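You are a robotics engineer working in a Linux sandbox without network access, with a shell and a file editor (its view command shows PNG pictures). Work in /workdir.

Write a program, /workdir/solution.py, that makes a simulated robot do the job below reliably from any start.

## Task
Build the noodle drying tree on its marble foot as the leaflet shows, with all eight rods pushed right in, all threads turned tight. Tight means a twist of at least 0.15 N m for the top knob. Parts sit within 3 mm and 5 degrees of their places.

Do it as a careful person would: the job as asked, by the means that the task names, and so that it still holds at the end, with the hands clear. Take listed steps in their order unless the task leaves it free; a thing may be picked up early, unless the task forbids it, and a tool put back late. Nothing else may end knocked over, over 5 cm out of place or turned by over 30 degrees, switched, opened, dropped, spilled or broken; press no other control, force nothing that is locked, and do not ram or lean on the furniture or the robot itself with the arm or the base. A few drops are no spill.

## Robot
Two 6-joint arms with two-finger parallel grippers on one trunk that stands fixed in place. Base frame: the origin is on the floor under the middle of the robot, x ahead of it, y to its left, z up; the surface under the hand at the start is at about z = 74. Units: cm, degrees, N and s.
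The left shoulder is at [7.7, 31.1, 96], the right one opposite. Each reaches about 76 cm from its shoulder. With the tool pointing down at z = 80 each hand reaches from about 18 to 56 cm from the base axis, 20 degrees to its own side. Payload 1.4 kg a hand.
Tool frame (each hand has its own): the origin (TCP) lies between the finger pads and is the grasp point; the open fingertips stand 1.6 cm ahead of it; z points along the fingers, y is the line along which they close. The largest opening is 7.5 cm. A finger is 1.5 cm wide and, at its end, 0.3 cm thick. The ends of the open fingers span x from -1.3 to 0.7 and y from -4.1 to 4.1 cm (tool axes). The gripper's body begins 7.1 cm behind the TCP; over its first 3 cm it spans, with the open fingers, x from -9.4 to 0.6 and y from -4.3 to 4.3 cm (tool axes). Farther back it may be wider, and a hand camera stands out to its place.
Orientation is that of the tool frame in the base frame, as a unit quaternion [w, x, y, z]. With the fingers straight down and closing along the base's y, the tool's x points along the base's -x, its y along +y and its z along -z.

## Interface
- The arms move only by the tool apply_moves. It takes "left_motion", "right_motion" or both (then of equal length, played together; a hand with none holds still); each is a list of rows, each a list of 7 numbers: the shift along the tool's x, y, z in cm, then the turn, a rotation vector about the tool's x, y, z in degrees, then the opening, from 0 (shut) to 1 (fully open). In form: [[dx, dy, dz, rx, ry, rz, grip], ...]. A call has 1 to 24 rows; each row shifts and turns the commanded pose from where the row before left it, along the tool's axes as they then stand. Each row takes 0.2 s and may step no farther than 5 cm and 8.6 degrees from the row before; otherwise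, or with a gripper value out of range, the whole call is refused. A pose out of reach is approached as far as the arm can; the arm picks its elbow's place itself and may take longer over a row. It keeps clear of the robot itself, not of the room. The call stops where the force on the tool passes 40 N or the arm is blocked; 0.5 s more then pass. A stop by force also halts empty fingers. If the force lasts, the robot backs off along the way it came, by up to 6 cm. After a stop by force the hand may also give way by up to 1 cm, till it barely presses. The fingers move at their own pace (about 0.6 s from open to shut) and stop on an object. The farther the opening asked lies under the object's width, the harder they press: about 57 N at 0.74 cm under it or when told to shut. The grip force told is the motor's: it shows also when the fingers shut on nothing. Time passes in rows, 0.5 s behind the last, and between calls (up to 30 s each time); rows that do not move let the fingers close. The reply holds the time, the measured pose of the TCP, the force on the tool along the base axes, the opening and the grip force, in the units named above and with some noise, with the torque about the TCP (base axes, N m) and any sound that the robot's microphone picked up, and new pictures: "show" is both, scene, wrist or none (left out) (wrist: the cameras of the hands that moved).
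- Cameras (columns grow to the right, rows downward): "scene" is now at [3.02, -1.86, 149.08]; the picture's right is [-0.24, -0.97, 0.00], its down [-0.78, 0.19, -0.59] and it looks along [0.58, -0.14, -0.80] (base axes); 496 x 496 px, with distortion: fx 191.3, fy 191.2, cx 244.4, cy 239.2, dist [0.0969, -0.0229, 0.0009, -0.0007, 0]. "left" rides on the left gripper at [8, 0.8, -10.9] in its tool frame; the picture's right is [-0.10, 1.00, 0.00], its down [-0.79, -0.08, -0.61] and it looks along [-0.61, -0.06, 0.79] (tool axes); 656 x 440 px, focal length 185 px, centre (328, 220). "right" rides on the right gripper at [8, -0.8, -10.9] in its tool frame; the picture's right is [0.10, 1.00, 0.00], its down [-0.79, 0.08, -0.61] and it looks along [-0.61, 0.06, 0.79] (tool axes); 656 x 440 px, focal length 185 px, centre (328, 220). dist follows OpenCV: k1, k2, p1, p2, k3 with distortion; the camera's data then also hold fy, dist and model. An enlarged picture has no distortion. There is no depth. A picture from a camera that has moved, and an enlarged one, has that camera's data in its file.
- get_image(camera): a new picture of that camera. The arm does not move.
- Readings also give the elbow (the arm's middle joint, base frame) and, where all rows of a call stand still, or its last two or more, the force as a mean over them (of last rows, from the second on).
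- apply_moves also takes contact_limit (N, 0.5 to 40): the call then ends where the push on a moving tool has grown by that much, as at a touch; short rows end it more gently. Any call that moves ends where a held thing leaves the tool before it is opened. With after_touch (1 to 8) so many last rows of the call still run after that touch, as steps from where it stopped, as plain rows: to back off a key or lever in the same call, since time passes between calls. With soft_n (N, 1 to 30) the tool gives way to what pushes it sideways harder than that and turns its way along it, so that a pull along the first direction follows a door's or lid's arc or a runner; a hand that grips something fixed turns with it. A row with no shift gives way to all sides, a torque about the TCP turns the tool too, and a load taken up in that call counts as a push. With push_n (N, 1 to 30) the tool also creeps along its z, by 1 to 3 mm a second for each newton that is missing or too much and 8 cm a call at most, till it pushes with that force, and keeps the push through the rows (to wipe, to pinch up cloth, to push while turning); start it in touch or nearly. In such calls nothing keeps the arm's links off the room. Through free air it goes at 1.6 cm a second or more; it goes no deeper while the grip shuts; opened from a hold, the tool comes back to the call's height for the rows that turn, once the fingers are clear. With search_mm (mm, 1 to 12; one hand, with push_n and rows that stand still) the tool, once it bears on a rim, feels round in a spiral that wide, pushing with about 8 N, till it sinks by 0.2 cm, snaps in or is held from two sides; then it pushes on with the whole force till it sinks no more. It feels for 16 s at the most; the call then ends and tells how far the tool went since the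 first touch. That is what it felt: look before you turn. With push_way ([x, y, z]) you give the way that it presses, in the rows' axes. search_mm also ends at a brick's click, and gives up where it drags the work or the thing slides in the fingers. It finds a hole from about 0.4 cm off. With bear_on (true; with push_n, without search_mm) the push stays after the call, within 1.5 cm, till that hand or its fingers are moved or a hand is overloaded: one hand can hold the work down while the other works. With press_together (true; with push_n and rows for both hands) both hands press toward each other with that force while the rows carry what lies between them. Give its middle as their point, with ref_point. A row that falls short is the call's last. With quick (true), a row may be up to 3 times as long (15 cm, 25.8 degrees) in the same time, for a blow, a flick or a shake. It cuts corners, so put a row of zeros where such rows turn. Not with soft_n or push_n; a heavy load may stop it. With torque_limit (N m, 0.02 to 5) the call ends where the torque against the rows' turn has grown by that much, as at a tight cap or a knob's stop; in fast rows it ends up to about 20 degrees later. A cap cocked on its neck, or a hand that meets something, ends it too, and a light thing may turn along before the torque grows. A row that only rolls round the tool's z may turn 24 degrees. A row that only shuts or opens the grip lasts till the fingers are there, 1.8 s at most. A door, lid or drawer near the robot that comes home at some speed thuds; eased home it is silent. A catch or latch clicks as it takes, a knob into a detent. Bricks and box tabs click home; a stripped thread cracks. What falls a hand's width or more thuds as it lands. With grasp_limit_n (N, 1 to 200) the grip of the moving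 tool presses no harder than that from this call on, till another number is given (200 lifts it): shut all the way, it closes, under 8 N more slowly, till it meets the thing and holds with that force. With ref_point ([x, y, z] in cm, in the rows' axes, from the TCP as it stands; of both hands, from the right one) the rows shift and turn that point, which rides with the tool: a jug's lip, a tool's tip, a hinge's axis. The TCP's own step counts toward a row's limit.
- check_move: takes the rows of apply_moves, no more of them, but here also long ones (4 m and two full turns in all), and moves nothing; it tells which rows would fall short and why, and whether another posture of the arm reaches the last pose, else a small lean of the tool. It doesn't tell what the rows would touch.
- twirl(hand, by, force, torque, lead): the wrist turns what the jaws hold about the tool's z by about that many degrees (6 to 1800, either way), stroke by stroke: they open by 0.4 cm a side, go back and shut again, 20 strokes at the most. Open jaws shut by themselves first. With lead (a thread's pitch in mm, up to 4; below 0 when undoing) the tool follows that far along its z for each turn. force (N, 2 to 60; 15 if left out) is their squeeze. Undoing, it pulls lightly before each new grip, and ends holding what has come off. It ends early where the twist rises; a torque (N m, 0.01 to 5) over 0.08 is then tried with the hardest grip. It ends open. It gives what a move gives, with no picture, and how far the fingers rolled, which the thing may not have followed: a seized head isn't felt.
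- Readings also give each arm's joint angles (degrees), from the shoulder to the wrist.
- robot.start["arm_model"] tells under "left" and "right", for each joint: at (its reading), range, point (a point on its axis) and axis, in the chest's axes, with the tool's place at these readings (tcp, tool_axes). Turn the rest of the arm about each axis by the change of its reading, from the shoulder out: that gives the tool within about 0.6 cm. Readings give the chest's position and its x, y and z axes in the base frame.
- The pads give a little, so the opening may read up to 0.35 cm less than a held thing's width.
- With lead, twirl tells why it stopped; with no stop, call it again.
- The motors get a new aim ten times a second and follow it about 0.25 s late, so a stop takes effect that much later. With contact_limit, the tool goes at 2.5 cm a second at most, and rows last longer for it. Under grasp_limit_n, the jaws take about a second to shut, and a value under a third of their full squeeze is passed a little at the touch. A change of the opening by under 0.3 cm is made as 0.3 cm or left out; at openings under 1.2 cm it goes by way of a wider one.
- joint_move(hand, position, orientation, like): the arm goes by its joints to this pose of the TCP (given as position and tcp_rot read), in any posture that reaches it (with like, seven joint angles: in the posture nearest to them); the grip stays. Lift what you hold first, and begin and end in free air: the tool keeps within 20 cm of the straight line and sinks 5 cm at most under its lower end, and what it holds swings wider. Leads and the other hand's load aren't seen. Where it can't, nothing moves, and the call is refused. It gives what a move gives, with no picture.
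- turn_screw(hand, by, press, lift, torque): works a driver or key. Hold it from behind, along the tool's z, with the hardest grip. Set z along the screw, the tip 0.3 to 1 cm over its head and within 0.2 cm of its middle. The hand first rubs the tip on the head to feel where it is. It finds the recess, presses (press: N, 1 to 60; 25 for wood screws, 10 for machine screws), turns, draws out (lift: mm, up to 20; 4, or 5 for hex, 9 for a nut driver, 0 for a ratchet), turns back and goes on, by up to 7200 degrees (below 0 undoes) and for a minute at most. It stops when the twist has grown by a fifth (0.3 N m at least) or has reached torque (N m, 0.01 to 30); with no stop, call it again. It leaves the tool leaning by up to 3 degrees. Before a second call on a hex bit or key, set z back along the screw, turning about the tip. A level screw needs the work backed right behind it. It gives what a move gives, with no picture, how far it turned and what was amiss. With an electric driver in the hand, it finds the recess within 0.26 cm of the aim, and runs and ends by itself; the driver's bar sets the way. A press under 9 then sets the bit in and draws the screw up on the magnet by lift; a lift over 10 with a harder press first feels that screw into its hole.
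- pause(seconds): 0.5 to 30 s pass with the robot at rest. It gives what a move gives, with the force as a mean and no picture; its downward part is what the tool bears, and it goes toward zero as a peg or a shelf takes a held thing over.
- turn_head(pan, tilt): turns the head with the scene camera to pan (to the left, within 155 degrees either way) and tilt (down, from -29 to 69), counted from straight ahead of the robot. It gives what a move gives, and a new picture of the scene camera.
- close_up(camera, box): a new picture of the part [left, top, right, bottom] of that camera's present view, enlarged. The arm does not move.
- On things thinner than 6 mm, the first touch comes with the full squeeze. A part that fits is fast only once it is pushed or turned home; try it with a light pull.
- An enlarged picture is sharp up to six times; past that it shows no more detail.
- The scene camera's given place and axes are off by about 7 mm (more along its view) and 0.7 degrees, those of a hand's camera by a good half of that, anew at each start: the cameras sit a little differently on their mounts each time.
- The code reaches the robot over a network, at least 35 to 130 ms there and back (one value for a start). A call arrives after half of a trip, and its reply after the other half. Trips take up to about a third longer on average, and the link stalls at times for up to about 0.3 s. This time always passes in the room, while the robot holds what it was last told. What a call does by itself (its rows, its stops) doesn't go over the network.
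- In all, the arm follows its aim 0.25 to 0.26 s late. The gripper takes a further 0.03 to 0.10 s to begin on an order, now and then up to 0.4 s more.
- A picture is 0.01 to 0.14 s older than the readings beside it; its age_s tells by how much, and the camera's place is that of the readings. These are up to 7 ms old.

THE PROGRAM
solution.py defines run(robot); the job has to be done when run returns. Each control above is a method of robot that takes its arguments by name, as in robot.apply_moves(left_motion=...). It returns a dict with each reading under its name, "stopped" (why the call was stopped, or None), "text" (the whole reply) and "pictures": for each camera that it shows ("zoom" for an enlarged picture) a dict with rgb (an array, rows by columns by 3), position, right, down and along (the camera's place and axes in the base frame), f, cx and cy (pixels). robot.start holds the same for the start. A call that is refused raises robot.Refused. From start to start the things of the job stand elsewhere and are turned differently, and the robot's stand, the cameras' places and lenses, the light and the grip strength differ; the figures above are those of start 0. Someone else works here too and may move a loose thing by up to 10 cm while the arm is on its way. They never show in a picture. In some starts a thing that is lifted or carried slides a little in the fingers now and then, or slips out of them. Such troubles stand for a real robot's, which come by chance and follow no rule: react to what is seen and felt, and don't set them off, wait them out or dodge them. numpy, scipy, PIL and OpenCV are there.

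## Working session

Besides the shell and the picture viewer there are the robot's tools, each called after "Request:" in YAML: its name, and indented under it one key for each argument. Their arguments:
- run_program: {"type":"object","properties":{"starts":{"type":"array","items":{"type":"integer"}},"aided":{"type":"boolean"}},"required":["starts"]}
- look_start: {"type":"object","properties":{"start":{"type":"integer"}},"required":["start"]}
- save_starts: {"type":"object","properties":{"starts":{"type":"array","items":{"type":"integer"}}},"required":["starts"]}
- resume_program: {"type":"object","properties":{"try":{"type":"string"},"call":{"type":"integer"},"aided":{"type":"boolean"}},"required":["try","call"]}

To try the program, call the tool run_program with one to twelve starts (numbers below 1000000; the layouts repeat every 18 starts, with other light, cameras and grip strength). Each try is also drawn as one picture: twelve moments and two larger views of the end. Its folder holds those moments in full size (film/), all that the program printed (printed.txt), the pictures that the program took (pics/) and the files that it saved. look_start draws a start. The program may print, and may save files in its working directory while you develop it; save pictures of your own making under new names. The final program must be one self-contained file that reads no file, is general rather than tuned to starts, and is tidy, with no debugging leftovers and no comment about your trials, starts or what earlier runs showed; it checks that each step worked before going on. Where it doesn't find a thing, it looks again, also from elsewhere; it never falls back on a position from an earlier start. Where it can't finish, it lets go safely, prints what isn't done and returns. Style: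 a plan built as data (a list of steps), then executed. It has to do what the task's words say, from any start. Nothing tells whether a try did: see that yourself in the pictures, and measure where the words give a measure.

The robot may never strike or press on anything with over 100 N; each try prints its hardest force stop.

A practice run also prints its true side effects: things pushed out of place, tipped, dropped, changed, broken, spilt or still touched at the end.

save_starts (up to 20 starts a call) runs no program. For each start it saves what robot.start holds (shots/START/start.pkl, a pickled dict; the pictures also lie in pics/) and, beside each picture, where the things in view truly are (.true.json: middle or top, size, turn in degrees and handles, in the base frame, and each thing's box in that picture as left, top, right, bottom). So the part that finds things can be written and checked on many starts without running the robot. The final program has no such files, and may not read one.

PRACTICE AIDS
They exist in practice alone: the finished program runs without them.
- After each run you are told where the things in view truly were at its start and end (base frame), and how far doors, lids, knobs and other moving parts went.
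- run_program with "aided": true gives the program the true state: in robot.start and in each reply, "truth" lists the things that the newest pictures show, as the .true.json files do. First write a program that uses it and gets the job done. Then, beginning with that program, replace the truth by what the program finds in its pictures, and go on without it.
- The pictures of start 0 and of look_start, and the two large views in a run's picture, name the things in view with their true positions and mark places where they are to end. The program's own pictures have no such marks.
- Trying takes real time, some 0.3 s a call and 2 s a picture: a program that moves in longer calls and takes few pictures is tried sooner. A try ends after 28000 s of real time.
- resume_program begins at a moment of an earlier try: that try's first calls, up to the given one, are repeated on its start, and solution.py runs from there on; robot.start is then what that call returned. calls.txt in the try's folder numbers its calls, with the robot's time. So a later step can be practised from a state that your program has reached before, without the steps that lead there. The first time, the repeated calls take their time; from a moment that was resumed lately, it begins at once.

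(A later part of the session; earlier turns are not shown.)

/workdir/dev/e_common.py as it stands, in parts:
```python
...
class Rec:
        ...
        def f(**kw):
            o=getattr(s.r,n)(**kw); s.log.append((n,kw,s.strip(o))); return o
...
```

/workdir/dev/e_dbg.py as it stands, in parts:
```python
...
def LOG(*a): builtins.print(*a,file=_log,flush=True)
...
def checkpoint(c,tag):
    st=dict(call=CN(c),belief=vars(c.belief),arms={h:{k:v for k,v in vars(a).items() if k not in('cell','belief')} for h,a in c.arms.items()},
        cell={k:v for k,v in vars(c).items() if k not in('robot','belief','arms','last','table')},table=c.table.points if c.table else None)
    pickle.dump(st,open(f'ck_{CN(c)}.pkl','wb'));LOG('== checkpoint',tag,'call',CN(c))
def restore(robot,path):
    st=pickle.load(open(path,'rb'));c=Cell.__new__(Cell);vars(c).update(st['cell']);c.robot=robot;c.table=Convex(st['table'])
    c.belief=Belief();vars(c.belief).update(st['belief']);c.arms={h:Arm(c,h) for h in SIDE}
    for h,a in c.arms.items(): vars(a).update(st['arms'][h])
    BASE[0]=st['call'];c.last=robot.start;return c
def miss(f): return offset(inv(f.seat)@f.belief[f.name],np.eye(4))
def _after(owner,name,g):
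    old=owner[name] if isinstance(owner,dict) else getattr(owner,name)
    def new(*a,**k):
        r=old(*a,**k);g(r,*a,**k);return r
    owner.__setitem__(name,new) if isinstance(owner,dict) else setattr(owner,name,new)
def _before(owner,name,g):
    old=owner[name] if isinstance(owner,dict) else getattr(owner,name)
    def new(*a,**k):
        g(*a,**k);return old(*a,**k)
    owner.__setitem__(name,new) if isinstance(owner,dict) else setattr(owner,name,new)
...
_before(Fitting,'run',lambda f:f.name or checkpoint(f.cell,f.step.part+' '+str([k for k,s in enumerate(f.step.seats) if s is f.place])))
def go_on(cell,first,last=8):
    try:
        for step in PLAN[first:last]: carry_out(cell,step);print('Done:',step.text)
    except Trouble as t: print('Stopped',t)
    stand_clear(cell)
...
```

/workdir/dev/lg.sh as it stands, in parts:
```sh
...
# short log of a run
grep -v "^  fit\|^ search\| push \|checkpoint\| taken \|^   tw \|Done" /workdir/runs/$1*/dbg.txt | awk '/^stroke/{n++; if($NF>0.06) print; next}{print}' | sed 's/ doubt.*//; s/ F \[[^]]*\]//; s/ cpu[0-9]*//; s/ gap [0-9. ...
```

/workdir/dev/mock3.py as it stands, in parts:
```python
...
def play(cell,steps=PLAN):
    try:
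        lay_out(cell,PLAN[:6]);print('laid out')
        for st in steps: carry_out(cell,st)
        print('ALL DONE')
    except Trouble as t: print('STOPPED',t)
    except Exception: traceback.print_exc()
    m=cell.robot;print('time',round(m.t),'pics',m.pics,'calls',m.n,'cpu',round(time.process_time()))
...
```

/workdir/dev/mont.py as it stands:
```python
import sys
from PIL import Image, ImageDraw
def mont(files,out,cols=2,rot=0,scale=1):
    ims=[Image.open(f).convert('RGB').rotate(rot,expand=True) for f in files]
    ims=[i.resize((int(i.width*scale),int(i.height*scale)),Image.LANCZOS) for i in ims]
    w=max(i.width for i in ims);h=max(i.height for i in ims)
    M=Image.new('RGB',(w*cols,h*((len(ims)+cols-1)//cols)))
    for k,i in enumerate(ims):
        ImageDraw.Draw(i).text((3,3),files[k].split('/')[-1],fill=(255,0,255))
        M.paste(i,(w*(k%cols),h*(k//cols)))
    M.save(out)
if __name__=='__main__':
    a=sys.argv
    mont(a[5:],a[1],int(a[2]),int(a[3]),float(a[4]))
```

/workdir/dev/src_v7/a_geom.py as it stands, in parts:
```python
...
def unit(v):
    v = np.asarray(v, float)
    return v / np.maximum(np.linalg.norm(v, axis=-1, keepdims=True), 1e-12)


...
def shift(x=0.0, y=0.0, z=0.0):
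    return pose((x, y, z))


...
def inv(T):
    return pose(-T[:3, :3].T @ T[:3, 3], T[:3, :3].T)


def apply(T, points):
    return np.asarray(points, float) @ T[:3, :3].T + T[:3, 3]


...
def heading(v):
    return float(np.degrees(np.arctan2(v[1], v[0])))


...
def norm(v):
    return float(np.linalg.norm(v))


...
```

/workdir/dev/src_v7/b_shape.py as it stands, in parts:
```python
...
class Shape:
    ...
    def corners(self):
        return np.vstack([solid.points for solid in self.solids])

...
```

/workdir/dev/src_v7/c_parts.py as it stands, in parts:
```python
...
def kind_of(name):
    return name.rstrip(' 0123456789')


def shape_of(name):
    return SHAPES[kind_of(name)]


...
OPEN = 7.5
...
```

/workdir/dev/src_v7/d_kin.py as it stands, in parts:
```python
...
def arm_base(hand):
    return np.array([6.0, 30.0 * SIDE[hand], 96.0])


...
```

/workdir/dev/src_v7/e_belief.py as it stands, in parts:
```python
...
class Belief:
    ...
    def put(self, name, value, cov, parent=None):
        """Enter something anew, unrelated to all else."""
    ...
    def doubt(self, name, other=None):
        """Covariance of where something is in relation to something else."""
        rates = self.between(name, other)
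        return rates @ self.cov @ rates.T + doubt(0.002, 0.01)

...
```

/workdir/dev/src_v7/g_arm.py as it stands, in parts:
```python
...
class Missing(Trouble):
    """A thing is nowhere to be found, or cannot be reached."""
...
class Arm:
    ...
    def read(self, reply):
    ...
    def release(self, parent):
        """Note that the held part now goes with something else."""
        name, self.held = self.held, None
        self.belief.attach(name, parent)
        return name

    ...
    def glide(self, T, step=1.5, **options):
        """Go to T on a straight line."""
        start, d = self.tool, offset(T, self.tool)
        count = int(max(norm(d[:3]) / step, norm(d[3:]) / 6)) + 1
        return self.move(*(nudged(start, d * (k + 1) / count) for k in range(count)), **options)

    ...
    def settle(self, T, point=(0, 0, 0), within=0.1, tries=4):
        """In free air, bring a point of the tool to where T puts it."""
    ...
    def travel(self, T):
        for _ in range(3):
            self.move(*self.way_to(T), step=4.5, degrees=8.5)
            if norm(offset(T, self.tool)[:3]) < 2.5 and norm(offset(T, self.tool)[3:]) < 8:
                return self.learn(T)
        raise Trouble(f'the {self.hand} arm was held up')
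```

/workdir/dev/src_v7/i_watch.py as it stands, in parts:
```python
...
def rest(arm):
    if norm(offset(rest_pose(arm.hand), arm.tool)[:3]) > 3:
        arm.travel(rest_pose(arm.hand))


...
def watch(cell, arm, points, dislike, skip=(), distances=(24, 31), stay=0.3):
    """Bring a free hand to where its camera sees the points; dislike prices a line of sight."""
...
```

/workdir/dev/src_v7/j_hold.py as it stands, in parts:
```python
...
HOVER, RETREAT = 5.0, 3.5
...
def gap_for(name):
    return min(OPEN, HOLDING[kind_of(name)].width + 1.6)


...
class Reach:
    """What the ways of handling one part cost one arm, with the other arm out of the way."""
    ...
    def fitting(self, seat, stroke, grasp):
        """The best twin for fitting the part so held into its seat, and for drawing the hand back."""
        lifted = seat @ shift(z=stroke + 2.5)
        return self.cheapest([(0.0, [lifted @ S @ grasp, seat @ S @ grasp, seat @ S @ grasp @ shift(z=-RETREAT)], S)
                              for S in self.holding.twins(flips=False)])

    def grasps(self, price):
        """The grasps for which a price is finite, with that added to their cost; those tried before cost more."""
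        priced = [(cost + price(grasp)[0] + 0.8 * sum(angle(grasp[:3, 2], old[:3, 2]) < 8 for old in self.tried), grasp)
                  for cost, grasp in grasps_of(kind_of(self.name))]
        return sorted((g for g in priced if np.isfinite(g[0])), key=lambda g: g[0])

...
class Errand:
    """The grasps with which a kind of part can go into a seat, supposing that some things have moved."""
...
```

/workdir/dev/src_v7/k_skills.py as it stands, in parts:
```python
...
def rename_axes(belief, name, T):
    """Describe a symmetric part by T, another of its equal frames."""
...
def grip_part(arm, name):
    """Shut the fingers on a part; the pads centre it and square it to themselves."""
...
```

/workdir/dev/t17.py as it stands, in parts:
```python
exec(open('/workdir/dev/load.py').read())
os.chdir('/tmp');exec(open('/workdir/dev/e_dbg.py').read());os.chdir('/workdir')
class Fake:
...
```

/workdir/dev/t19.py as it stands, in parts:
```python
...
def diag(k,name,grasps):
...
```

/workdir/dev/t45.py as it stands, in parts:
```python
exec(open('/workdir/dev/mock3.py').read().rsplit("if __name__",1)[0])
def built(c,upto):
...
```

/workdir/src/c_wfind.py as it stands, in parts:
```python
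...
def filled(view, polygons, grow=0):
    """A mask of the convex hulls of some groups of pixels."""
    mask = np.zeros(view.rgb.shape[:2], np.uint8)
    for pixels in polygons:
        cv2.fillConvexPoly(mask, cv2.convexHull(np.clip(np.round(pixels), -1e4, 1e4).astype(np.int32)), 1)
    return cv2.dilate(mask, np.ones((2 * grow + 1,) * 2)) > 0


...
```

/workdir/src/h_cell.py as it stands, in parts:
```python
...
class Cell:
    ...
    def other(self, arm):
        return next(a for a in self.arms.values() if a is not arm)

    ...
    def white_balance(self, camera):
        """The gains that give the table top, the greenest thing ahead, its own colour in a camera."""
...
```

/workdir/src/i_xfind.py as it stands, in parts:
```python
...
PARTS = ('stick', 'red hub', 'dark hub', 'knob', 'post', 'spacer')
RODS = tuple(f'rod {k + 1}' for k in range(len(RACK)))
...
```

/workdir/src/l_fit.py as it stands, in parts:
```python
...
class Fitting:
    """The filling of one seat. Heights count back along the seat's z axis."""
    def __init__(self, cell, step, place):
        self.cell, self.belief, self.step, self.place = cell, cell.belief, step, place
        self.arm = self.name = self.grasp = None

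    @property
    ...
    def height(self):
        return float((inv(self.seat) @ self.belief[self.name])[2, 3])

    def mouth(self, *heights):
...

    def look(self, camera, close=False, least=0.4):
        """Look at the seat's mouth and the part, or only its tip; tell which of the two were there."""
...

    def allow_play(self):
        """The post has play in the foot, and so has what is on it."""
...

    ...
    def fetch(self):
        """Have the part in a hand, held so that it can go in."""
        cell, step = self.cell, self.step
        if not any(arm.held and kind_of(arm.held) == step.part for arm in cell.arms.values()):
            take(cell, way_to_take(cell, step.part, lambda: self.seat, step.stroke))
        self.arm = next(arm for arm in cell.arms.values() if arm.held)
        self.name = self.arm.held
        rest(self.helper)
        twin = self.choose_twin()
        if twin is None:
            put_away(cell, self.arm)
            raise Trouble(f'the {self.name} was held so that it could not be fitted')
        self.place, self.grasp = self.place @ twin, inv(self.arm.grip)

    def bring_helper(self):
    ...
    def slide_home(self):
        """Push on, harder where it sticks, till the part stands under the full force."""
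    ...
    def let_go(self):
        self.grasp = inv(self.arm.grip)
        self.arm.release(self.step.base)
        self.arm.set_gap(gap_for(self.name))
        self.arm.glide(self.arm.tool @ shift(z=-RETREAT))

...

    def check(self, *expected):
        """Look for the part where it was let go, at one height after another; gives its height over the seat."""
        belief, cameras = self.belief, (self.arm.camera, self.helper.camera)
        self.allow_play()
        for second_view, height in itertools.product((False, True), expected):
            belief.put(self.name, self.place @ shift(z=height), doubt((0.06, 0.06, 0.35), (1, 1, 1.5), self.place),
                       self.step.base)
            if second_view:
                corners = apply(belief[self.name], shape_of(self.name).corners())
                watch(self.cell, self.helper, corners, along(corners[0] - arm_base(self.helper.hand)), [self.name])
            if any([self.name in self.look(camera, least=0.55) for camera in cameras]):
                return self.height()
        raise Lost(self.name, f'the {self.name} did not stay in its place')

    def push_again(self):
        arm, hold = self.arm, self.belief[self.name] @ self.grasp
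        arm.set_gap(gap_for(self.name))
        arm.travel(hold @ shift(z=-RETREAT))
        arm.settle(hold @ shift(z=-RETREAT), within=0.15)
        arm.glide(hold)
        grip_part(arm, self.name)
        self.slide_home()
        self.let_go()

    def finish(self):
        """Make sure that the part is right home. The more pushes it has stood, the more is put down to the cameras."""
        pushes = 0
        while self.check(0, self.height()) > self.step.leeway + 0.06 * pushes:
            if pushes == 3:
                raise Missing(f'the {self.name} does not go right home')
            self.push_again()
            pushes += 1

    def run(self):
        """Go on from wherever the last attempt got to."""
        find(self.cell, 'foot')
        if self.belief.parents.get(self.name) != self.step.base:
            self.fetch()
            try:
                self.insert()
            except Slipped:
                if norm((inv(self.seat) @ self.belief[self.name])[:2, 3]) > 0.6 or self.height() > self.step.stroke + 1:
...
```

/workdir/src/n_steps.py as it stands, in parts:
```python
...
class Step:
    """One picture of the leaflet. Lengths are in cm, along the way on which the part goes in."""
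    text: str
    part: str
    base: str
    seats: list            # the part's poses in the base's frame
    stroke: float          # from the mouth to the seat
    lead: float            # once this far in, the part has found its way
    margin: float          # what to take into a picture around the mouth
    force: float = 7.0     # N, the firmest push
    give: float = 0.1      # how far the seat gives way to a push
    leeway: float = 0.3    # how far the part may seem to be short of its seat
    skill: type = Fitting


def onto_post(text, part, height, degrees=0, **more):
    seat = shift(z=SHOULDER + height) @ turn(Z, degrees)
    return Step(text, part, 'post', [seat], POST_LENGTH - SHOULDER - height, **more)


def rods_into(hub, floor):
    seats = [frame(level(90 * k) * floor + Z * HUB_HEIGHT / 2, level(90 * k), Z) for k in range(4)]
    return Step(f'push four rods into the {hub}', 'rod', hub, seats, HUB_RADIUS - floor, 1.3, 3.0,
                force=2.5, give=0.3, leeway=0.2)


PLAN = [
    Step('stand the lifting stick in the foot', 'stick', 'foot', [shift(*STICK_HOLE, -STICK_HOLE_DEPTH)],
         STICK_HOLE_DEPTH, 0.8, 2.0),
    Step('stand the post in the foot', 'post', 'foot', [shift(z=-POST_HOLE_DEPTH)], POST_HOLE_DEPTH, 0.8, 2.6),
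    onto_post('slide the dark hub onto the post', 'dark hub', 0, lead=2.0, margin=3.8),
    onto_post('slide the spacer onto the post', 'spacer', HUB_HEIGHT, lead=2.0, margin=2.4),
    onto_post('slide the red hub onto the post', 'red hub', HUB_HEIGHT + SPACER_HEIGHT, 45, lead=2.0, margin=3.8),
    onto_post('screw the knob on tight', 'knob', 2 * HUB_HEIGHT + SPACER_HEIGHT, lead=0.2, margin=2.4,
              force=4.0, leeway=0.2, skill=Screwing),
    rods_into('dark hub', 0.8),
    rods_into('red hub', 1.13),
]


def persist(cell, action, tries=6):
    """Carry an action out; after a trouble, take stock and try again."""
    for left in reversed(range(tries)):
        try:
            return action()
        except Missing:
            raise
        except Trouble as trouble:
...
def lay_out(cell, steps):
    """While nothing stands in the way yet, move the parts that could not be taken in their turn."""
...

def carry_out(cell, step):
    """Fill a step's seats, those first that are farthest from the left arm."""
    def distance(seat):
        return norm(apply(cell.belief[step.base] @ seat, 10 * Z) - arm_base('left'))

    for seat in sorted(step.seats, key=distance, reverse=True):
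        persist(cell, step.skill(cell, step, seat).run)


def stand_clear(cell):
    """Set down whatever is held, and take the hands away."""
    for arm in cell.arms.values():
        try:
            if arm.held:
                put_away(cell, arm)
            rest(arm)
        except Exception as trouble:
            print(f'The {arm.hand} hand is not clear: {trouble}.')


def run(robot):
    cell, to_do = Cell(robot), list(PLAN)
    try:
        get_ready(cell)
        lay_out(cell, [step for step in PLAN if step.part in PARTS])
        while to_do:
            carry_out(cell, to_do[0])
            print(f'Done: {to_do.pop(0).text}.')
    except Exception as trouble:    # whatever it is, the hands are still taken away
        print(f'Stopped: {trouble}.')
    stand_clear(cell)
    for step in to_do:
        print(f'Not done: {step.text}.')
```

Request:
resume_program:
  try: "036_start24"
  call: 410
  aided: true

```text
start 24: the program ran to its end; ended at 1199 s after 335 calls; force stops 0; side effects: none; picture: runs/037_start24/film.png
truly, at the start (base frame, cm): marble foot middle [47.5, -0.2, 75.6], turned -88.0 degrees; noodle post middle [55.7, -28.2, 76.2], turned -84.0 degrees; dark hub middle [36.8, -16.0, 76.3], turned 28.0 degrees; hub spacer middle [50.3, -40.0, 76.7], turned -116.0 degrees; red hub middle [36.0, -36.5, 76.3], turned 83.0 degrees; drying rod middle [32.8, 24.6, 76.3], turned 7.0 degrees; drying rod middle [36.2, 25.0, 76.3], turned 7.0 degrees; drying rod middle [39.6, 25.4, 76.3], turned 7.0 degrees; drying rod middle [42.9, 25.8, 76.3], turned 7.0 degrees; drying rod middle [46.3, 26.2, 76.3], turned 7.0 degrees; drying rod middle [49.7, 26.6, 76.3], turned 7.0 degrees; drying rod middle [53.1, 27.0,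 76.3], turned 7.0 degrees; drying rod middle [56.5, 27.4, 76.3], turned 7.0 degrees; lifting stick middle [50.1, -27.5, 76.3], turned -73.0 degrees; top knob middle [35.1, -44.4, 76.7], turned -172.0 degrees; rod board middle [44.6, 26.0, 75.1], turned -83.0 degrees
truly, at the end (base frame, cm): marble foot middle [53.2, -2.8, 75.6], turned -85.0 degrees; noodle post middle [53.1, -2.8, 87.3], turned 5.0 degrees; dark hub middle [53.1, -2.8, 91.3], turned 95.0 degrees; hub spacer middle [53.1, -2.8, 94.3], turned -175.0 degrees; red hub middle [53.1, -2.8, 97.3], turned 140.0 degrees; drying rod middle [59.3, -8.1, 96.9], turned 51.0 degrees; drying rod middle [52.5, 5.0, 91.0], turned 3.0 degrees; drying rod middle [47.8, -9.0, 97.0], turned -39.0 degrees; drying rod middle [54.1, -10.8, 91.0], turned 9.0 degrees; drying rod middle [61.0, -2.3, 91.0], turned -87.0 degrees; drying rod middle [45.4, -3.7, 91.0], turned -81.0 degrees; drying rod middle [58.5, 3.3, 96.9], turned -43.0 degrees; drying rod middle [46.9, 2.4, 96.9], turned 47.0 degrees; lifting stick middle [48.6, -8.3, 82.0], turned 4.0 degrees; top knob middle [53.1, -2.8, 100.3], turned -154.0 degrees; post board middle [45.8, -29.5, 74.9], turned -84.0 degrees
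Done: push four rods into the dark hub
Done: push four rods into the red hub
```

```bash
cd /workdir; grep "TRUTH\|CHECK\|TAKE\|Trace" runs/037_start24/dbg.txt | sed 's/ F \[[^]]*\]//; s/ doubt.*//; s/ cpu[0-9]*//; s/ p \[[^]]*\]//; s/  */ /g' | cut -c1-140
```

```text
TAKE c410 rod 5 left cost 1.96 [-1.21 0. 4.68] skew 0 lean 105
TRUTH taken [53.1 -2.8 97.3]
TRUTH lined [53.1 -2.8 97.3] d3:10.51
TRUTH push0.5 [52.1 -2.8 97.3] d5:10.04
TRUTH push0.75 [53.2 -3. 97.3] d3:8.41
TRUTH push1.0 [52.9 -2.8 97.3] d2:7.81
TRUTH push1.0 [52.3 -2.9 97.3] d3:7.81
TRUTH push1.0 [52.2 -2.9 97.3] d4:7.92
TRUTH push2.5 [52. -2.9 97.3] d4:7.82
TRUTH eased [52.9 -3. 97.3] d4:7.82
TRUTH let go [53.1 -2.8 97.3] d4:7.92
c456 t822 CHECK rod 5 left gap 2.55 [ 0.02 -0.05 0.05 -2.49 1.12 -0.02]
TAKE c456 rod 4 left cost 1.72 [-1.21 0. 7.18] skew 0 lean 105
TRUTH taken [53.1 -2.8 97.3] d4:7.92
TRUTH lined [53.1 -2.8 97.3] d-85:10.54 d4:7.92
TRUTH push0.5 [53. -1.8 97.3] d-86:10.02 d3:7.91
TRUTH push0.75 [53.1 -2.1 97.3] d-84:8.95 d3:7.81
TRUTH push1.0 [53.1 -2.1 97.3] d-84:8.14 d3:7.81
TRUTH push1.0 [53.1 -2. 97.3] d-85:7.83 d3:7.81
TRUTH push1.0 [53. -1.9 97.3] d-86:7.92 d3:7.81
TRUTH push2.5 [53. -1.7 97.3] d-85:7.93 d3:7.91
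TRUTH eased [53.1 -2.2 97.3] d-85:7.83 d4:7.92
TRUTH let go [53.2 -2.8 97.3] d-85:7.83 d3:7.91
c502 t882 CHECK rod 4 left gap 2.55 [0.06 0.03 0.11 1.99 0.13 0.06]
TAKE c502 rod 2 left cost 0.95 [-1.21 0. 7.82] skew 0 lean 75
TRUTH taken [53.2 -2.8 97.3] d-85:7.83 d3:7.91
TRUTH lined [53.2 -2.8 97.3] d-85:7.83 d3:7.91 d94:10.52
TRUTH push0.5 [53.1 -2.8 97.3] d-84:7.84 d4:7.92 d95:8.33
TRUTH push1.0 [53. -3. 97.3] d-84:7.84 d4:7.92 d94:7.72
TRUTH push1.0 [53.1 -3.6 97.3] d-85:7.83 d4:7.82 d94:7.82
TRUTH push1.0 [53.6 -3.7 97.3] d-85:7.83 d4:7.82 d96:7.84
TRUTH push2.5 [53.6 -3.8 97.3] d-85:7.83 d4:7.82 d95:7.73
TRUTH eased [53.2 -3.4 97.3] d-85:7.93 d3:7.81 d95:7.73
TRUTH let go [53.1 -2.8 97.3] d-85:7.83 d4:7.92 d95:7.83
c543 t934 CHECK rod 2 left gap 2.58 [-0. -0.04 0.07 -2.08 0.37 0.01]
TAKE c543 rod 6 left cost 1.43 [-1.08 0. 8.12] skew 0 lean 60
TRUTH taken [53.1 -2.8 97.3] d-85:7.83 d4:7.92 d95:7.83
TRUTH lined [53.1 -2.8 97.3] d-175:10.55 d-85:7.83 d4:7.92 d95:7.83
TRUTH push0.5 [53.1 -2.8 97.3] d-175:8.43 d-85:7.83 d3:7.81 d94:7.82
TRUTH push1.0 [53.2 -2.6 97.3] d-175:8.03 d-85:7.83 d3:7.81 d94:7.72
TRUTH push1.0 [53.6 -2.5 97.3] d-175:7.83 d-85:7.83 d4:7.82 d94:7.82
TRUTH push1.0 [54. -2.8 97.3] d-175:7.73 d-85:7.83 d3:7.81 d94:7.72
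TRUTH push2.5 [54.1 -3. 97.3] d-176:7.72 d-85:7.83 d4:7.82 d94:7.82
TRUTH eased [53.6 -2.8 97.3] d-176:7.82 d-85:7.83 d4:7.82 d94:7.82
TRUTH let go [53.1 -2.8 97.3] d-176:7.82 d-85:7.83 d3:7.81 d94:7.82
c585 t988 CHECK rod 6 left gap 2.58 [-0.04 0.04 0.06 2.26 0.56 0.03]
TAKE c585 rod 1 right cost 4.08 [-0.96 0. 4.2 ] skew 0 lean 130
TRUTH taken [53.1 -2.8 97.3] d-176:7.82 d-85:7.83 d3:7.81 d94:7.82
TRUTH lined [53.2 -2.7 97.3] d-175:7.73 d-83:7.85 d4:7.82 d95:7.83 r-38:9.54
TRUTH push0.5 [52.9 -2. 97.3] d-175:7.73 d-84:7.84 d3:7.91 d94:7.72 r-39:8.18
TRUTH push1.0 [52.7 -1.9 97.3] d-175:7.73 d-84:7.84 d3:7.91 d94:7.82 r-39:8.25
TRUTH push2.5 [52.7 -1.8 97.3] d-175:7.83 d-84:7.84 d3:7.81 d94:7.82 r-39:8.11
TRUTH eased [52.7 -1.9 97.3] d-175:7.73 d-84:7.84 d4:7.92 d94:7.82 r-39:8.25
TRUTH let go [53.1 -2.3 97.3] d-173:7.85 d-84:8.15 d2:7.91 d94:7.72 r-42:8.15
c628 t1042 CHECK rod 1 right gap 2.55 [-0.07 0.05 0.02 3. 1.03 0.36]
TAKE c628 rod 7 left cost 0.93 [-1.21 0. 7.82] skew 0 lean 75
TRUTH taken [53.1 -2.8 97.3] d-173:7.76 d-83:8.06 d3:7.91 d94:7.72 r-41:8.22
TRUTH lined [53.1 -2.8 97.3] d-173:7.76 d-83:8.06 d3:7.91 d94:7.72 r-41:8.22 r50:10.64
TRUTH push0.5 [53. -2.9 97.3] d-173:7.76 d-83:8.06 d3:7.91 d94:7.72 r-41:8.16 r49:8.30
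TRUTH push1.0 [52.6 -3.2 97.3] d-173:7.75 d-83:8.06 d3:7.91 d94:7.72 r-41:8.22 r49:8.08
TRUTH push1.0 [52.3 -3.6 97.3] d-173:7.85 d-84:8.05 d4:7.82 d94:7.82 r-40:8.23 r48:8.15
TRUTH push2.5 [52.2 -3.9 97.3] d-173:7.75 d-83:7.96 d4:7.92 d94:7.82 r-40:8.23 r49:8.22
TRUTH eased [52.8 -3.4 97.3] d-173:7.75 d-83:8.06 d3:7.91 d94:7.72 r-41:8.16 r49:8.16
TRUTH let go [53.1 -2.8 97.3] d-173:7.75 d-83:8.06 d4:7.92 d94:7.82 r-40:8.23 r49:8.16
c665 t1089 CHECK rod 7 left gap 2.58 [ 0.02 -0.05 0.12 -2.44 0.58 -0. ]
TAKE c665 rod 3 left cost 0.74 [-1.21 0. 7.82] skew 0 lean 75
TRUTH taken [53.1 -2.8 97.3] d-173:7.75 d-83:8.06 d4:7.92 d94:7.82 r-40:8.23 r49:8.16
TRUTH lined [53.1 -2.8 97.3] d-173:7.75 d-83:8.06 d4:7.92 d94:7.82 r-130:10.44 r-40:8.23 r49:8.16
TRUTH push0.5 [53.1 -2.7 97.3] d-173:7.76 d-83:8.16 d3:7.91 d94:7.72 r-130:8.37 r-41:8.22 r49:8.08
TRUTH push1.0 [53.4 -2.3 97.3] d-173:7.76 d-83:8.06 d3:7.91 d94:7.72 r-130:8.09 r-41:8.16 r49:8.16
TRUTH push1.0 [53.8 -1.9 97.3] d-173:7.75 d-83:8.06 d3:7.91 d94:7.82 r-130:8.23 r-41:8.22 r49:8.08
TRUTH push2.5 [54. -1.8 97.3] d-173:7.85 d-84:8.05 d3:7.81 d94:7.72 r-130:8.09 r-41:8.22 r49:8.08
TRUTH eased [53.4 -2.6 97.3] d-173:7.76 d-83:8.16 d3:7.91 d94:7.72 r-131:8.08 r-41:8.16 r49:8.16
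TRUTH let go [53.1 -2.9 97.3] d-173:7.75 d-83:8.06 d4:7.92 d94:7.82 r-131:8.16 r-41:8.16 r49:8.16
c704 t1141 CHECK rod 3 left gap 2.58 [-0.05 0.03 0.15 1.87 1.28 -0.06]
TAKE c704 rod 8 left cost 2.41 [1.08 0. 8.12] skew 0 lean -60
TRUTH taken [53.1 -2.9 97.3] d-173:7.75 d-83:8.06 d4:7.92 d94:7.82 r-131:8.16 r-41:8.16 r49:8.16
TRUTH lined [53.1 -2.9 97.3] d-173:7.75 d-83:8.06 d4:7.92 d94:7.82 r-131:8.16 r-41:8.16 r140:10.58 r49:8.16
TRUTH push0.5 [53.1 -2.9 97.3] d-173:7.75 d-83:8.06 d4:7.92 d94:7.82 r-131:8.16 r-41:8.16 r141:8.39 r49:8.08
TRUTH push1.0 [53.3 -3.2 97.3] d-173:7.75 d-83:8.06 d4:7.92 d94:7.82 r-131:8.16 r-41:8.16 r140:8.17 r49:8.08
TRUTH push1.0 [53.7 -3.6 97.3] d-173:7.76 d-83:8.06 d3:7.91 d94:7.72 r-131:8.08 r-41:8.16 r140:8.09 r49:8.16
TRUTH push1.0 [53.9 -3.7 97.3] d-173:7.75 d-84:8.05 d3:7.91 d94:7.72 r-131:8.08 r-41:8.16 r140:8.09 r49:8.22
TRUTH push2.5 [54.1 -3.7 97.3] d-173:7.75 d-83:8.06 d4:7.92 d94:7.82 r-131:8.16 r-41:8.16 r141:8.03 r48:8.15
TRUTH eased [53.4 -2.8 97.3] d-173:7.85 d-83:8.06 d4:7.92 d94:7.82 r-131:8.22 r-41:8.16 r140:8.17 r49:8.08
TRUTH let go [53.1 -2.8 97.3] d-173:7.75 d-83:8.06 d4:7.92 d94:7.82 r-131:8.16 r-41:8.16 r140:8.09 r48:8.15
c741 t1186 CHECK rod 8 left gap 2.58 [ 0.01 0.08 0. 2.57 -2.07 -0.01]
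TRUTH end [53.1 -2.8 97.3] d-173:7.75 d-83:8.06 d4:7.92 d94:7.82 r-131:8.16 r-41:8.16 r140:8.09 r48:8.15
```

```bash
cd /workdir; grep -A45 "^TAKE c585" runs/037_start24/dbg.txt | grep "fit\|!" | cut -c1-150; cat src/f_plan.py | sed -n 1,105p
```

```text
  fit57 c589 right rod 1 sup 0.76 n 189 d [-0.43 -0.15  1.06 -1.14 -0.4  -0.68]
  fit58 c591 right rod 1 sup 0.78 n 192 d [-0.09  0.03 -0.01  0.54 -0.06  0.03]
  fit59 c601 right red hub sup 0.91 n 127 d [-0.25  0.04 -0.14 -0.07  0.37 -0.41]
  fit60 c601 right rod 1 sup 0.69 n 30 d [-0.12 -0.15  0.12 -1.48 -1.73 -3.85]
  fit61 c605 left  red hub sup 0.93 n 137 d [ 0.16  0.34 -0.16 -0.37  0.01  0.19]
  fit62 c605 left  rod 1 sup 0.69 n 156 d [ 0.97 -0.64 -0.21  0.94  1.02  1.61]
  fit63 c609 right red hub sup 0.84 n 151 d [ 0.13  0.12 -0.03  0.08  0.55  0.48]
  fit64 c609 right rod 1 sup 0.00 n 0 d [0. 0. 0. 0. 0. 0.]
  fit65 c610 left  red hub sup 0.91 n 167 d [ 0.05  0.07 -0.01 -0.64 -0.38  0.08]
  fit66 c610 left  rod 1 sup 0.87 n 41 d [-0.02 -0.02  0.01  0.18  0.18  0.11]
  fit67 c627 right red hub sup 0.88 n 214 d [-0.17  0.38  0.01 -0.88 -0.02 -0.68]
  fit68 c627 right rod 1 sup 0.92 n 46 d [-0.03  0.03 -0.01  1.99  2.36 -0.89]
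  fit69 c628 left  red hub sup 0.86 n 159 d [-0.12  0.03  0.01 -0.28 -0.45 -0.23]
  fit70 c628 left  rod 1 sup 0.83 n 118 d [ 0.08 -0.21  0.15 -0.04 -0.3   0.26]
  fit71 c632 left  rod 7 sup 0.90 n 168 d [-0.06  0.01  0.04  0.12  0.04 -0.16]
  fit72 c634 left  rod 7 sup 0.90 n 168 d [-0.05 -0.   -0.04  0.09 -0.01 -0.14]
  fit73 c641 left  red hub sup 0.91 n 111 d [ 0.2  -0.32 -0.13  0.86  0.33  0.38]
  fit74 c641 left  rod 7 sup 0.89 n 105 d [ 0.12 -0.24 -0.04  0.26 -0.25  1.1 ]
  fit75 c645 right red hub sup 0.88 n 114 d [ 0.05 -0.57 -0.05  0.87  0.07 -0.52]
  fit76 c645 right rod 7 sup 0.92 n 59 d [ 0.18 -0.07  0.07 -0.02 -0.09  0.04]
  fit77 c647 left  red hub sup 0.94 n 120 d [-0.16 -0.09  0.07 -0.13 -0.1   0.1 ]
  fit78 c647 left  rod 7 sup 0.96 n 48 d [-0.01 -0.01 -0.01  0.05 -0.05  0.02]
  fit79 c648 right red hub sup 0.83 n 156 d [-0.02 -0.   -0.02  0.28  0.12  0.08]
  fit80 c648 right rod 7 sup 0.88 n 54 d [ 0.08 -0.02  0.04 -0.02 -0.04 -0.13]
# ---------------------------------------------------------------- room for the arms

ARM_SOLIDS = [(1, block((-4.5, 4.5), (-5.5, 5.5), (0, 31))), (2, block((-4, 28), (-4.5, 4.5), (0.5, 10.5))),
              (3, block((-4, 11), (-4.5, 4.5), (-4, 7.5)))]
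CAMERA_SOLIDS = [block((6.6, 10), (-2.2, 2.2), (-14, -10.6)), block((-2, 7), (-1.4, 1.4), (-13, -11.8))]


def surface_points(solids, spacing=1.0):
    """Points along the lines between each solid's corners."""
    points = []
    for solid in solids:
        for a, b in itertools.combinations(solid.points, 2):
            points.append(np.linspace(a, b, 2 + int(norm(b - a) / spacing)))
    points = np.vstack(points)
    return points[np.unique((points / (0.7 * spacing)).round(), axis=0, return_index=True)[1]]


def grid(xs, ys, zs):
    return np.stack(np.meshgrid(xs, ys, zs), axis=-1).reshape(-1, 3)


# The plate under the arms and the head's mast, with the margin that the arms keep from them.
TRUNK = np.vstack([grid([16.9], np.arange(-44, 44.1, 0.5), [78.7, 82.3, 86.0]),
                   grid(np.arange(-6, 16, 2.0), np.arange(-44, 45, 2.0), [86.0]),
                   grid([-1.5], [-3.0, 0, 3.0], np.arange(88, 150, 2.0))])
LINK_RADIUS = 5.0
WAY_LOW, WAY_HIGH = JOINT_LOW + (4, 4, 43, 4, 14, 4), JOINT_HIGH - (4, 4, 6, 4, 14, 4)


@functools.cache
def part_points(kind):
    if kind == 'leaflet':
        a, b, _, d = SHAPES[kind].solids[0].points[:4]
        return a + grid(np.linspace(0, 1, 22), np.linspace(0, 1, 30), [0])[:, :2] @ [b - a, d - a]
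    return surface_points(SHAPES[kind].solids[1 if 'board' in kind else 0:], 1.5 if kind == 'foot' else 0.6)


@dataclass
class Room:
    """What an arm has to keep clear of: points, and slabs given as (pose of the top, half sizes)."""
    points: np.ndarray
    slabs: list

    def height(self, points):
        """For each row of points, how far the nearest is from the table and the slabs."""
        least = points[..., 2] - TABLE
        for top, halves in self.slabs:
            local = apply(inv(top), points)
            beside = (np.abs(local[..., :2]) - halves).max(axis=-1)
            least = np.minimum(least, np.maximum(local[..., 2], beside))
        return least.min(axis=-1)

    def drop(self, points):
        """How far some points may sink till one rests on the table or well inside a slab."""
        least = points[:, 2].min() - TABLE
        for top, halves in self.slabs:
            local = apply(inv(top), points)
            over = np.all(np.abs(local[:, :2]) + 0.8 * (min(halves) > 3) < halves, axis=1)
            least = local[over, 2].min(initial=least)
        return least


class Body:
    """An arm with its hand at one opening and what it holds, as convex pieces.

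    The fingers' distances count so many times as much as those of the rest.
    """

    def __init__(self, hand, gap, load=None, fingers=1.0):
        *tips, palm, wrist = gripper_shape(round(gap, 1)).solids
        if load is not None:
            kind, grip = load
            tips.append(Convex(apply(grip, SHAPES[kind].corners())))
        self.hand = hand
        self.groups = [(6, tips, fingers), (6, [palm, wrist] + CAMERA_SOLIDS, 1.0)]
        self.groups += [(link, [solid], 1.0) for link, solid in ARM_SOLIDS]
        self.corners = [np.vstack([solid.points for solid in solids]) for _, solids, _ in self.groups]

    def clearances(self, postures, room, enough=4.0):
        frames, least = links(self.hand, np.asarray(postures)), np.full(len(postures), enough)
        for (link, solids, weight), corners in zip(self.groups, self.corners):
            axes, places = frames[link][:, :3, :3], frames[link][:, :3, 3]
            if link == 6:
                world = corners @ axes.transpose(0, 2, 1) + places[:, None]
                least = np.minimum(least, weight * room.height(world))
                for a, b in (frames[0][:, :3, 3] - 10 * Z, frames[0][:, :3, 3]), (frames[1][:, :3, 3], frames[2][:, :3, 3]):
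                    least = np.minimum(least, from_segments(world, a, b) - LINK_RADIUS)
            low, high = corners.min(axis=0), corners.max(axis=0)
            middles, radius = axes @ (low + high) / 2 + places, norm(high - low) / 2 + enough
            points = room.points[within(room.points, middles.min(axis=0), middles.max(axis=0), radius)]
            rows, columns = np.nonzero(cdist(middles, points) < radius)
            local = np.einsum('ki,kij->kj', points[columns] - places[rows], axes[rows])
            for solid in solids:
                near = within(local, solid.low, solid.high, enough / weight)
                np.minimum.at(least, rows[near], weight * solid.distance(local[near]))
        return least

    def clearance(self, q, room):
        return float(self.clearances([q], room)[0])

    def points(self, q):
        frames = links(self.hand, q)
        return np.vstack([apply(frames[link], surface_points(solids, 2.0)) for link, solids, _ in self.groups])
```

```bash
cd /workdir; python3 dev/mont.py /tmp/m.png 2 0 1 runs/037_start24/fit_0{60,62,68,70}.jpg
```

```text
(no output)
```

View /tmp/m.png

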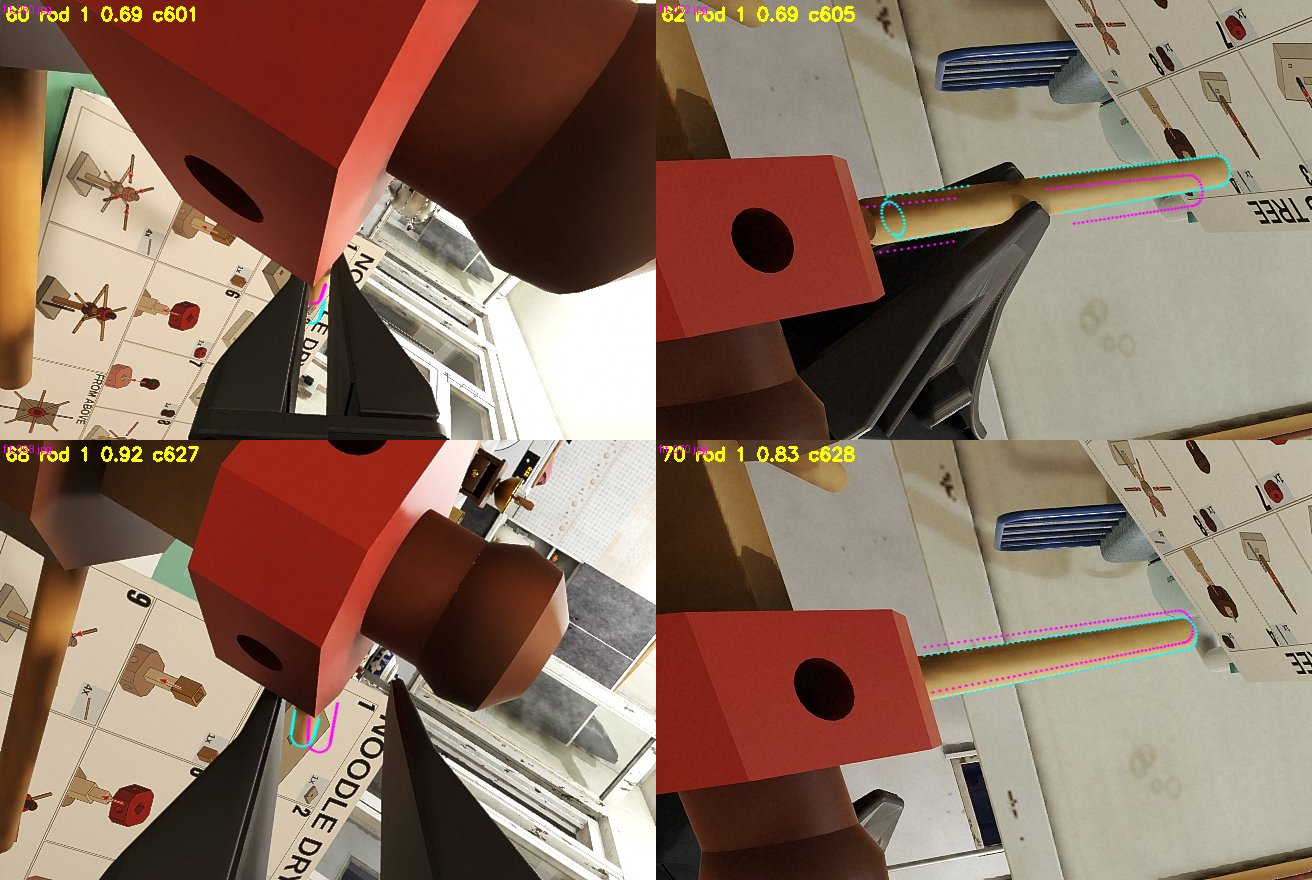

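```bash
cd /workdir; cp -r src dev/src_v8; python3 - <<'E'
p='src/l_fit.py';s=open(p).read()
s=s.replace("        self.arm = self.name = self.grasp = None\n","        self.arm = self.name = None\n")
s=s.replace("        self.place, self.grasp = self.place @ twin, inv(self.arm.grip)\n","        self.place = self.place @ twin\n")
s=s.replace("""        self.grasp = inv(self.arm.grip)
        self.arm.release(self.step.base)""","""        self.arm.release(self.step.base)""")
a=s.index("    def push_again(self):");b=s.index("    def finish(self):")
s=s[:a]+'''    def push_again(self):
        """Take hold of the part where it sits, in the easiest way, and push it home."""
        cell, name = self.cell, self.name
        ways = [(*grasps[0], arm) for arm, grasps in Errand(cell, name, self.seat, -2).grasps.items() if grasps]
        if not ways:
            raise Missing(f'the {name} is not right home, and cannot be reached')
        _, grasp, arm = min(ways, key=lambda way: way[0])
        twin = Reach(cell, arm, name).fitting(self.seat, -2, grasp)[1]
        rename_axes(self.belief, name, self.belief[name] @ twin)
        self.arm, self.place, arm.opening = arm, self.place @ twin, gap_for(name) / OPEN
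        rest(self.helper)
        arm.travel(self.belief[name] @ grasp @ shift(z=-RETREAT))
        self.look(arm.camera)
        arm.settle(self.belief[name] @ grasp @ shift(z=-RETREAT), within=0.15)
        arm.glide(self.belief[name] @ grasp)
        grip_part(arm, name)
        self.slide_home()
        self.let_go()
        self.view_with(self.helper)

    def view_with(self, arm):
        """Bring a free hand to where it sees the fitted part square from the side."""
        axis, length = self.seat[:3, 2], shape_of(self.name).corners()[:, 2].max()
        points = np.vstack([self.mouth(0), apply(self.seat, np.outer((0.5, 1, 1), length * Z))])
        watch(self.cell, arm, points, lambda sight: 3 * (sight @ axis) ** 2, [self.name, self.step.base], stay=0.6)

'''+s[b:]
s+='''

class Rechecking(Fitting):
    """A second look at a seat that has been filled."""

    def __init__(self, cell, step, place):
        super().__init__(cell, step, place)
        fitted = [name for name in cell.things if kind_of(name) == step.part and cell.belief.parents[name] == step.base]
        self.name = min(fitted, key=lambda name: norm(cell.belief[name][:3, 3] - self.seat[:3, 3]))
        self.arm, self.seen = cell.arms['left'], False
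        self.suppose(0)

    def measure_with(self, arm):
        self.view_with(arm)
        self.cell.look(arm.camera, 'foot', 'post')
        self.seen |= self.name in self.look(arm.camera, least=0.55)

    def amiss(self):
        return not self.seen or self.height() > self.step.leeway

    def run(self):
        if self.seen and self.belief.parents[self.name] == self.step.base:
            self.push_again()
        super().run()
'''
s=s.replace('''    def check(self, *expected):''','''    def suppose(self, height):
        """Take the part to be in its seat, at about this height."""
        cov = doubt((0.06, 0.06, 0.35), (1, 1, 1.5), self.place)
        self.belief.put(self.name, self.place @ shift(z=height), cov, self.step.base)

    def check(self, *expected):''')
s=s.replace('''            belief.put(self.name, self.place @ shift(z=height), doubt((0.06, 0.06, 0.35), (1, 1, 1.5), self.place),
                       self.step.base)
''','''            self.suppose(height)
''')
open(p,'w').write(s)
p='src/n_steps.py';s=open(p).read()
s=s.replace('''    skill: type = Fitting

''','''    skill: type = Fitting

    def carry_out(self, cell):
        """Fill the seats, those first that are farthest from the left arm."""
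        def distance(seat):
            return norm(apply(cell.belief[self.base] @ seat, 10 * Z) - arm_base('left'))

        for seat in sorted(self.seats, key=distance, reverse=True):
            persist(cell, self.skill(cell, self, seat).run)


@dataclass
class Review:
    """A last look at the seats of some steps, whose parts may have been nudged since."""
    text: str
    steps: list

    def amiss(self, cell):
        checks = [Rechecking(cell, step, seat) for step in self.steps for seat in step.seats]
        checks[0].allow_play()
        for arm in cell.arms.values():
            rest(cell.other(arm))
            for check in sorted(checks, key=lambda check: heading(check.seat[:3, 2]) % 180):
                check.measure_with(arm)
        return [check for check in checks if check.amiss()]

    def carry_out(self, cell):
        for _ in range(3):
            checks = persist(cell, lambda: self.amiss(cell))
            for check in checks:
                persist(cell, check.run)
            if not checks:
                break

''')
a=s.index("def carry_out(cell, step):");b=s.index("def stand_clear")
s=s[:a]+s[b:]
s=s.replace("""PLAN = [
    Step('stand the lifting""","""TRUNK_STEPS = [
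    Step('stand the lifting""")
s=s.replace("""    rods_into('dark hub', 0.8),
    rods_into('red hub', 1.13),
]
""","""]
ROD_STEPS = [rods_into('dark hub', 0.8), rods_into('red hub', 1.13)]
PLAN = [*TRUNK_STEPS, *ROD_STEPS, Review('make sure that all eight rods are right in', ROD_STEPS)]
""")
s=s.replace("lay_out(cell, [step for step in PLAN if step.part in PARTS])","lay_out(cell, TRUNK_STEPS)")
s=s.replace("            carry_out(cell, to_do[0])\n","            to_do[0].carry_out(cell)\n")
open(p,'w').write(s)
p='dev/e_dbg.py';s=open(p).read()
s=s.replace("def go_on(cell,first,last=8):","def go_on(cell,first,last=9):").replace("carry_out(cell,step);","step.carry_out(cell);")
s=s.replace("def restore(robot,path):\n","def restore(robot,path):\n").replace("    BASE[0]=st['call']","    if not hasattr(c,'gains'): c.gains={k:c.white_balance(k) if 0 else 1.0 for k in c.lenses}\n    BASE[0]=st['call']")
s=s.replace("def go_on(","""_after(Rechecking,'amiss',lambda r,f:LOG('REVIEW',f.name,f.step.base,round(heading(f.seat[:3,2])),f.seen,miss(f),'doubt',np.sqrt(np.diag(f.belief.doubt(f.name,f.step.base)))[:3],r))
_after(Rechecking,'measure_with',lambda r,f,a:LOG('  rv',a.hand,f.name,f'{f.height():.2f}',f'cos {abs(unit(apply(f.seat,7*Z)-f.belief[a.camera][:3,3])@f.seat[:3,2]):.2f}'))
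_before(Review,'carry_out',lambda s,c:checkpoint(c,'review'))
_after(Fitting,'push_again',lambda r,f:LOG('PUSHED AGAIN',f.name,f.arm.hand))
def go_on(""",1)
open(p,'w').write(s)
p='dev/mock3.py';s=open(p).read()
s=s.replace("carry_out(cell,st)","st.carry_out(cell)")
open(p,'w').write(s)
E
cat > dev/e_x.py <<'E'
import glob
def main(robot):
    d=open('/workdir/dev/which.txt').read().split()
    cell=restore(robot,f'/workdir/runs/{d[0]}/ck_{d[1]}.pkl');step=PLAN[7]
    if len(d)==2:
        used=[cell.belief[n][:3,3] for n in RODS if cell.belief.parents[n]=='red hub']
        for seat in step.seats:
            if min(norm((cell.belief['red hub']@seat)[:3,3]-u) for u in used)>.8: persist(cell,Fitting(cell,step,seat).run)
    go_on(cell,8)
E
ls runs/036_start24/ck_* runs/032_start18/ck_* | sort -t_ -k3 -n | tail -5; echo "036_start24 652" > dev/which.txt; dev/mk.sh dev/e_common.py dev/e_dbg.py dev/e_x.py; grep -n "self.grasp" src/*.py; sed -n '/^class Belief/,$p' src/e_belief.py
```

```text
runs/036_start24/ck_534.pkl
runs/036_start24/ck_585.pkl
runs/032_start18/ck_594.pkl
runs/036_start24/ck_618.pkl
runs/036_start24/ck_652.pkl
src/j_hold.py:130:        self.grasps = {reach.arm: reach.grasps(functools.partial(reach.fitting, seat, stroke)) for reach in reaches}
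src/j_hold.py:133:        return min(Reach(self.cell, arm, name, self.moved).choose(place, grasps) for arm, grasps in self.grasps.items())
class Belief:
    """A Kalman filter over the arms' errors and the poses of cameras and things.

    Each pose is kept relative to a parent: the room, the head, a hand or another thing.
    """

    def __init__(self):
        self.values, self.slots, self.parents, self.cov = {}, {}, {}, np.zeros((0, 0))
        self.motors, self.terms, self.head = {}, {}, np.eye(4)
        for hand in SIDE:
            self.put(hand, *usual_errors(hand))
            self.put(hand + ' camera', mount(hand), doubt(0.35, 0.3), hand)
        self.put('scene camera', np.eye(4), doubt((0.5, 0.5, 0.9), 0.5), 'head')

    def __getitem__(self, name):
        """The pose of something in the room."""
        if name is None or name == 'head':
            return self.head if name else np.eye(4)
        if name in SIDE:
            return nudged(links(name, self.joints(name))[-1], self.values[name][LOCAL])
        return self[self.parents[name]] @ self.values[name]

    def joint_errors(self, hand, motors):
        return error_terms(hand, motors) @ self.values[hand][LASTING]

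    def joints(self, hand):
        return self.motors[hand] + self.terms[hand] @ self.values[hand][LASTING]

    def rough_motors(self, hand, T, joints):
        """About what the motors read when the tool is at T; near a straight elbow the shift counts for more."""
        plain = joints_for(hand, pose(-self.values[hand][SHIFT]) @ T)
        bend, plain_bend = joints[2] - STRAIGHT, plain[2] - STRAIGHT
        read_bend = (bend + np.sqrt(max(2 * plain_bend * abs(plain_bend) - bend ** 2, 0))) / 2
        return plain + FOLDING * (read_bend - plain_bend) - self.values[hand][ZEROS] - (0, 0.5, 0.6, 0.3, 0, 0)

    def motors_for(self, hand, T):
        """What the motors read when the tool truly is at T."""
        T = nudged(T, -self.values[hand][LOCAL])
        joints = joints_for(hand, T)
        motors = rough = self.rough_motors(hand, T, joints)
        for _ in range(3):
            motors = np.clip(joints - self.joint_errors(hand, motors), rough - 3, rough + 3)
        return motors

    def moved(self, hand, motors):
        """Take in new motor readings; the farther the arm went, the less its local error holds."""
        kept = np.exp(-norm(motors - self.motors.get(hand, motors)) / 60)
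        self.motors[hand], self.terms[hand] = motors, error_terms(hand, motors)
        local = np.arange(len(self.cov))[self.slots[hand]][LOCAL]
        self.values[hand][LOCAL] *= kept
        self.cov[local] *= kept
        self.cov[:, local] *= kept
        self.cov[local, local] += (1 - kept ** 2) * ARM_DOUBT[LOCAL] ** 2

    def put(self, name, value, cov, parent=None):
        """Enter something anew, unrelated to all else."""
        if name not in self.slots:
            self.slots[name] = slice(len(self.cov), len(self.cov) + len(cov))
            self.cov = np.pad(self.cov, (0, len(cov)))
        slot = self.slots[name]
        self.cov[slot], self.cov[:, slot] = 0, 0
        self.values[name], self.parents[name], self.cov[slot, slot] = value, parent, cov

    def loosen(self, name, cov):
        """Allow for a thing having moved; cov is given in the room's axes."""
        slot, back = self.slots[name], twice(self[self.parents[name]]).T
        self.cov[slot, slot] += back @ cov @ back.T

    def rates(self, name, point):
        """The nudge about a point that something undergoes for a unit of each unknown."""
        rates = np.zeros((6, len(self.cov)))
        while name in self.slots:
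            carry = lever(point - self[name][:3, 3])
            if name in SIDE:
                joints = joint_rates(name, self.joints(name), point)
                rates[:, self.slots[name]] = np.hstack([joints @ self.terms[name], carry])
            else:
                rates[:, self.slots[name]] = carry @ twice(self[self.parents[name]])
            name = self.parents[name]
        return rates

    def between(self, name, other):
        point = self[name][:3, 3]
        return self.rates(name, point) - self.rates(other, point)

    def doubt(self, name, other=None):
        """Covariance of where something is in relation to something else."""
        rates = self.between(name, other)
        return rates @ self.cov @ rates.T + doubt(0.002, 0.01)

    def attach(self, name, parent):
        """From now on a thing goes with a new parent."""
        change = np.eye(len(self.cov))
        change[self.slots[name]] = twice(self[parent]).T @ self.between(name, parent)
        self.cov = change @ self.cov @ change.T
        self.values[name], self.parents[name] = inv(self[parent]) @ self[name], parent

    def relate(self, name, other, T, information, noise=0.0):
        """Take in that something is at T, supposing that the other is where it is believed to be."""
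        rates, miss = self.between(name, other), offset(T, self[name])
        shared = self.cov @ rates.T
        gain = shared @ information @ np.linalg.inv(np.eye(6) + (rates @ shared + noise) @ information)
        step = gain @ miss
        self.cov -= gain @ shared.T
        self.cov = (self.cov + self.cov.T) / 2
        for key, value in self.values.items():
            part = step[self.slots[key]]
            self.values[key] = nudged(value, part) if value.ndim == 2 else value + part
```

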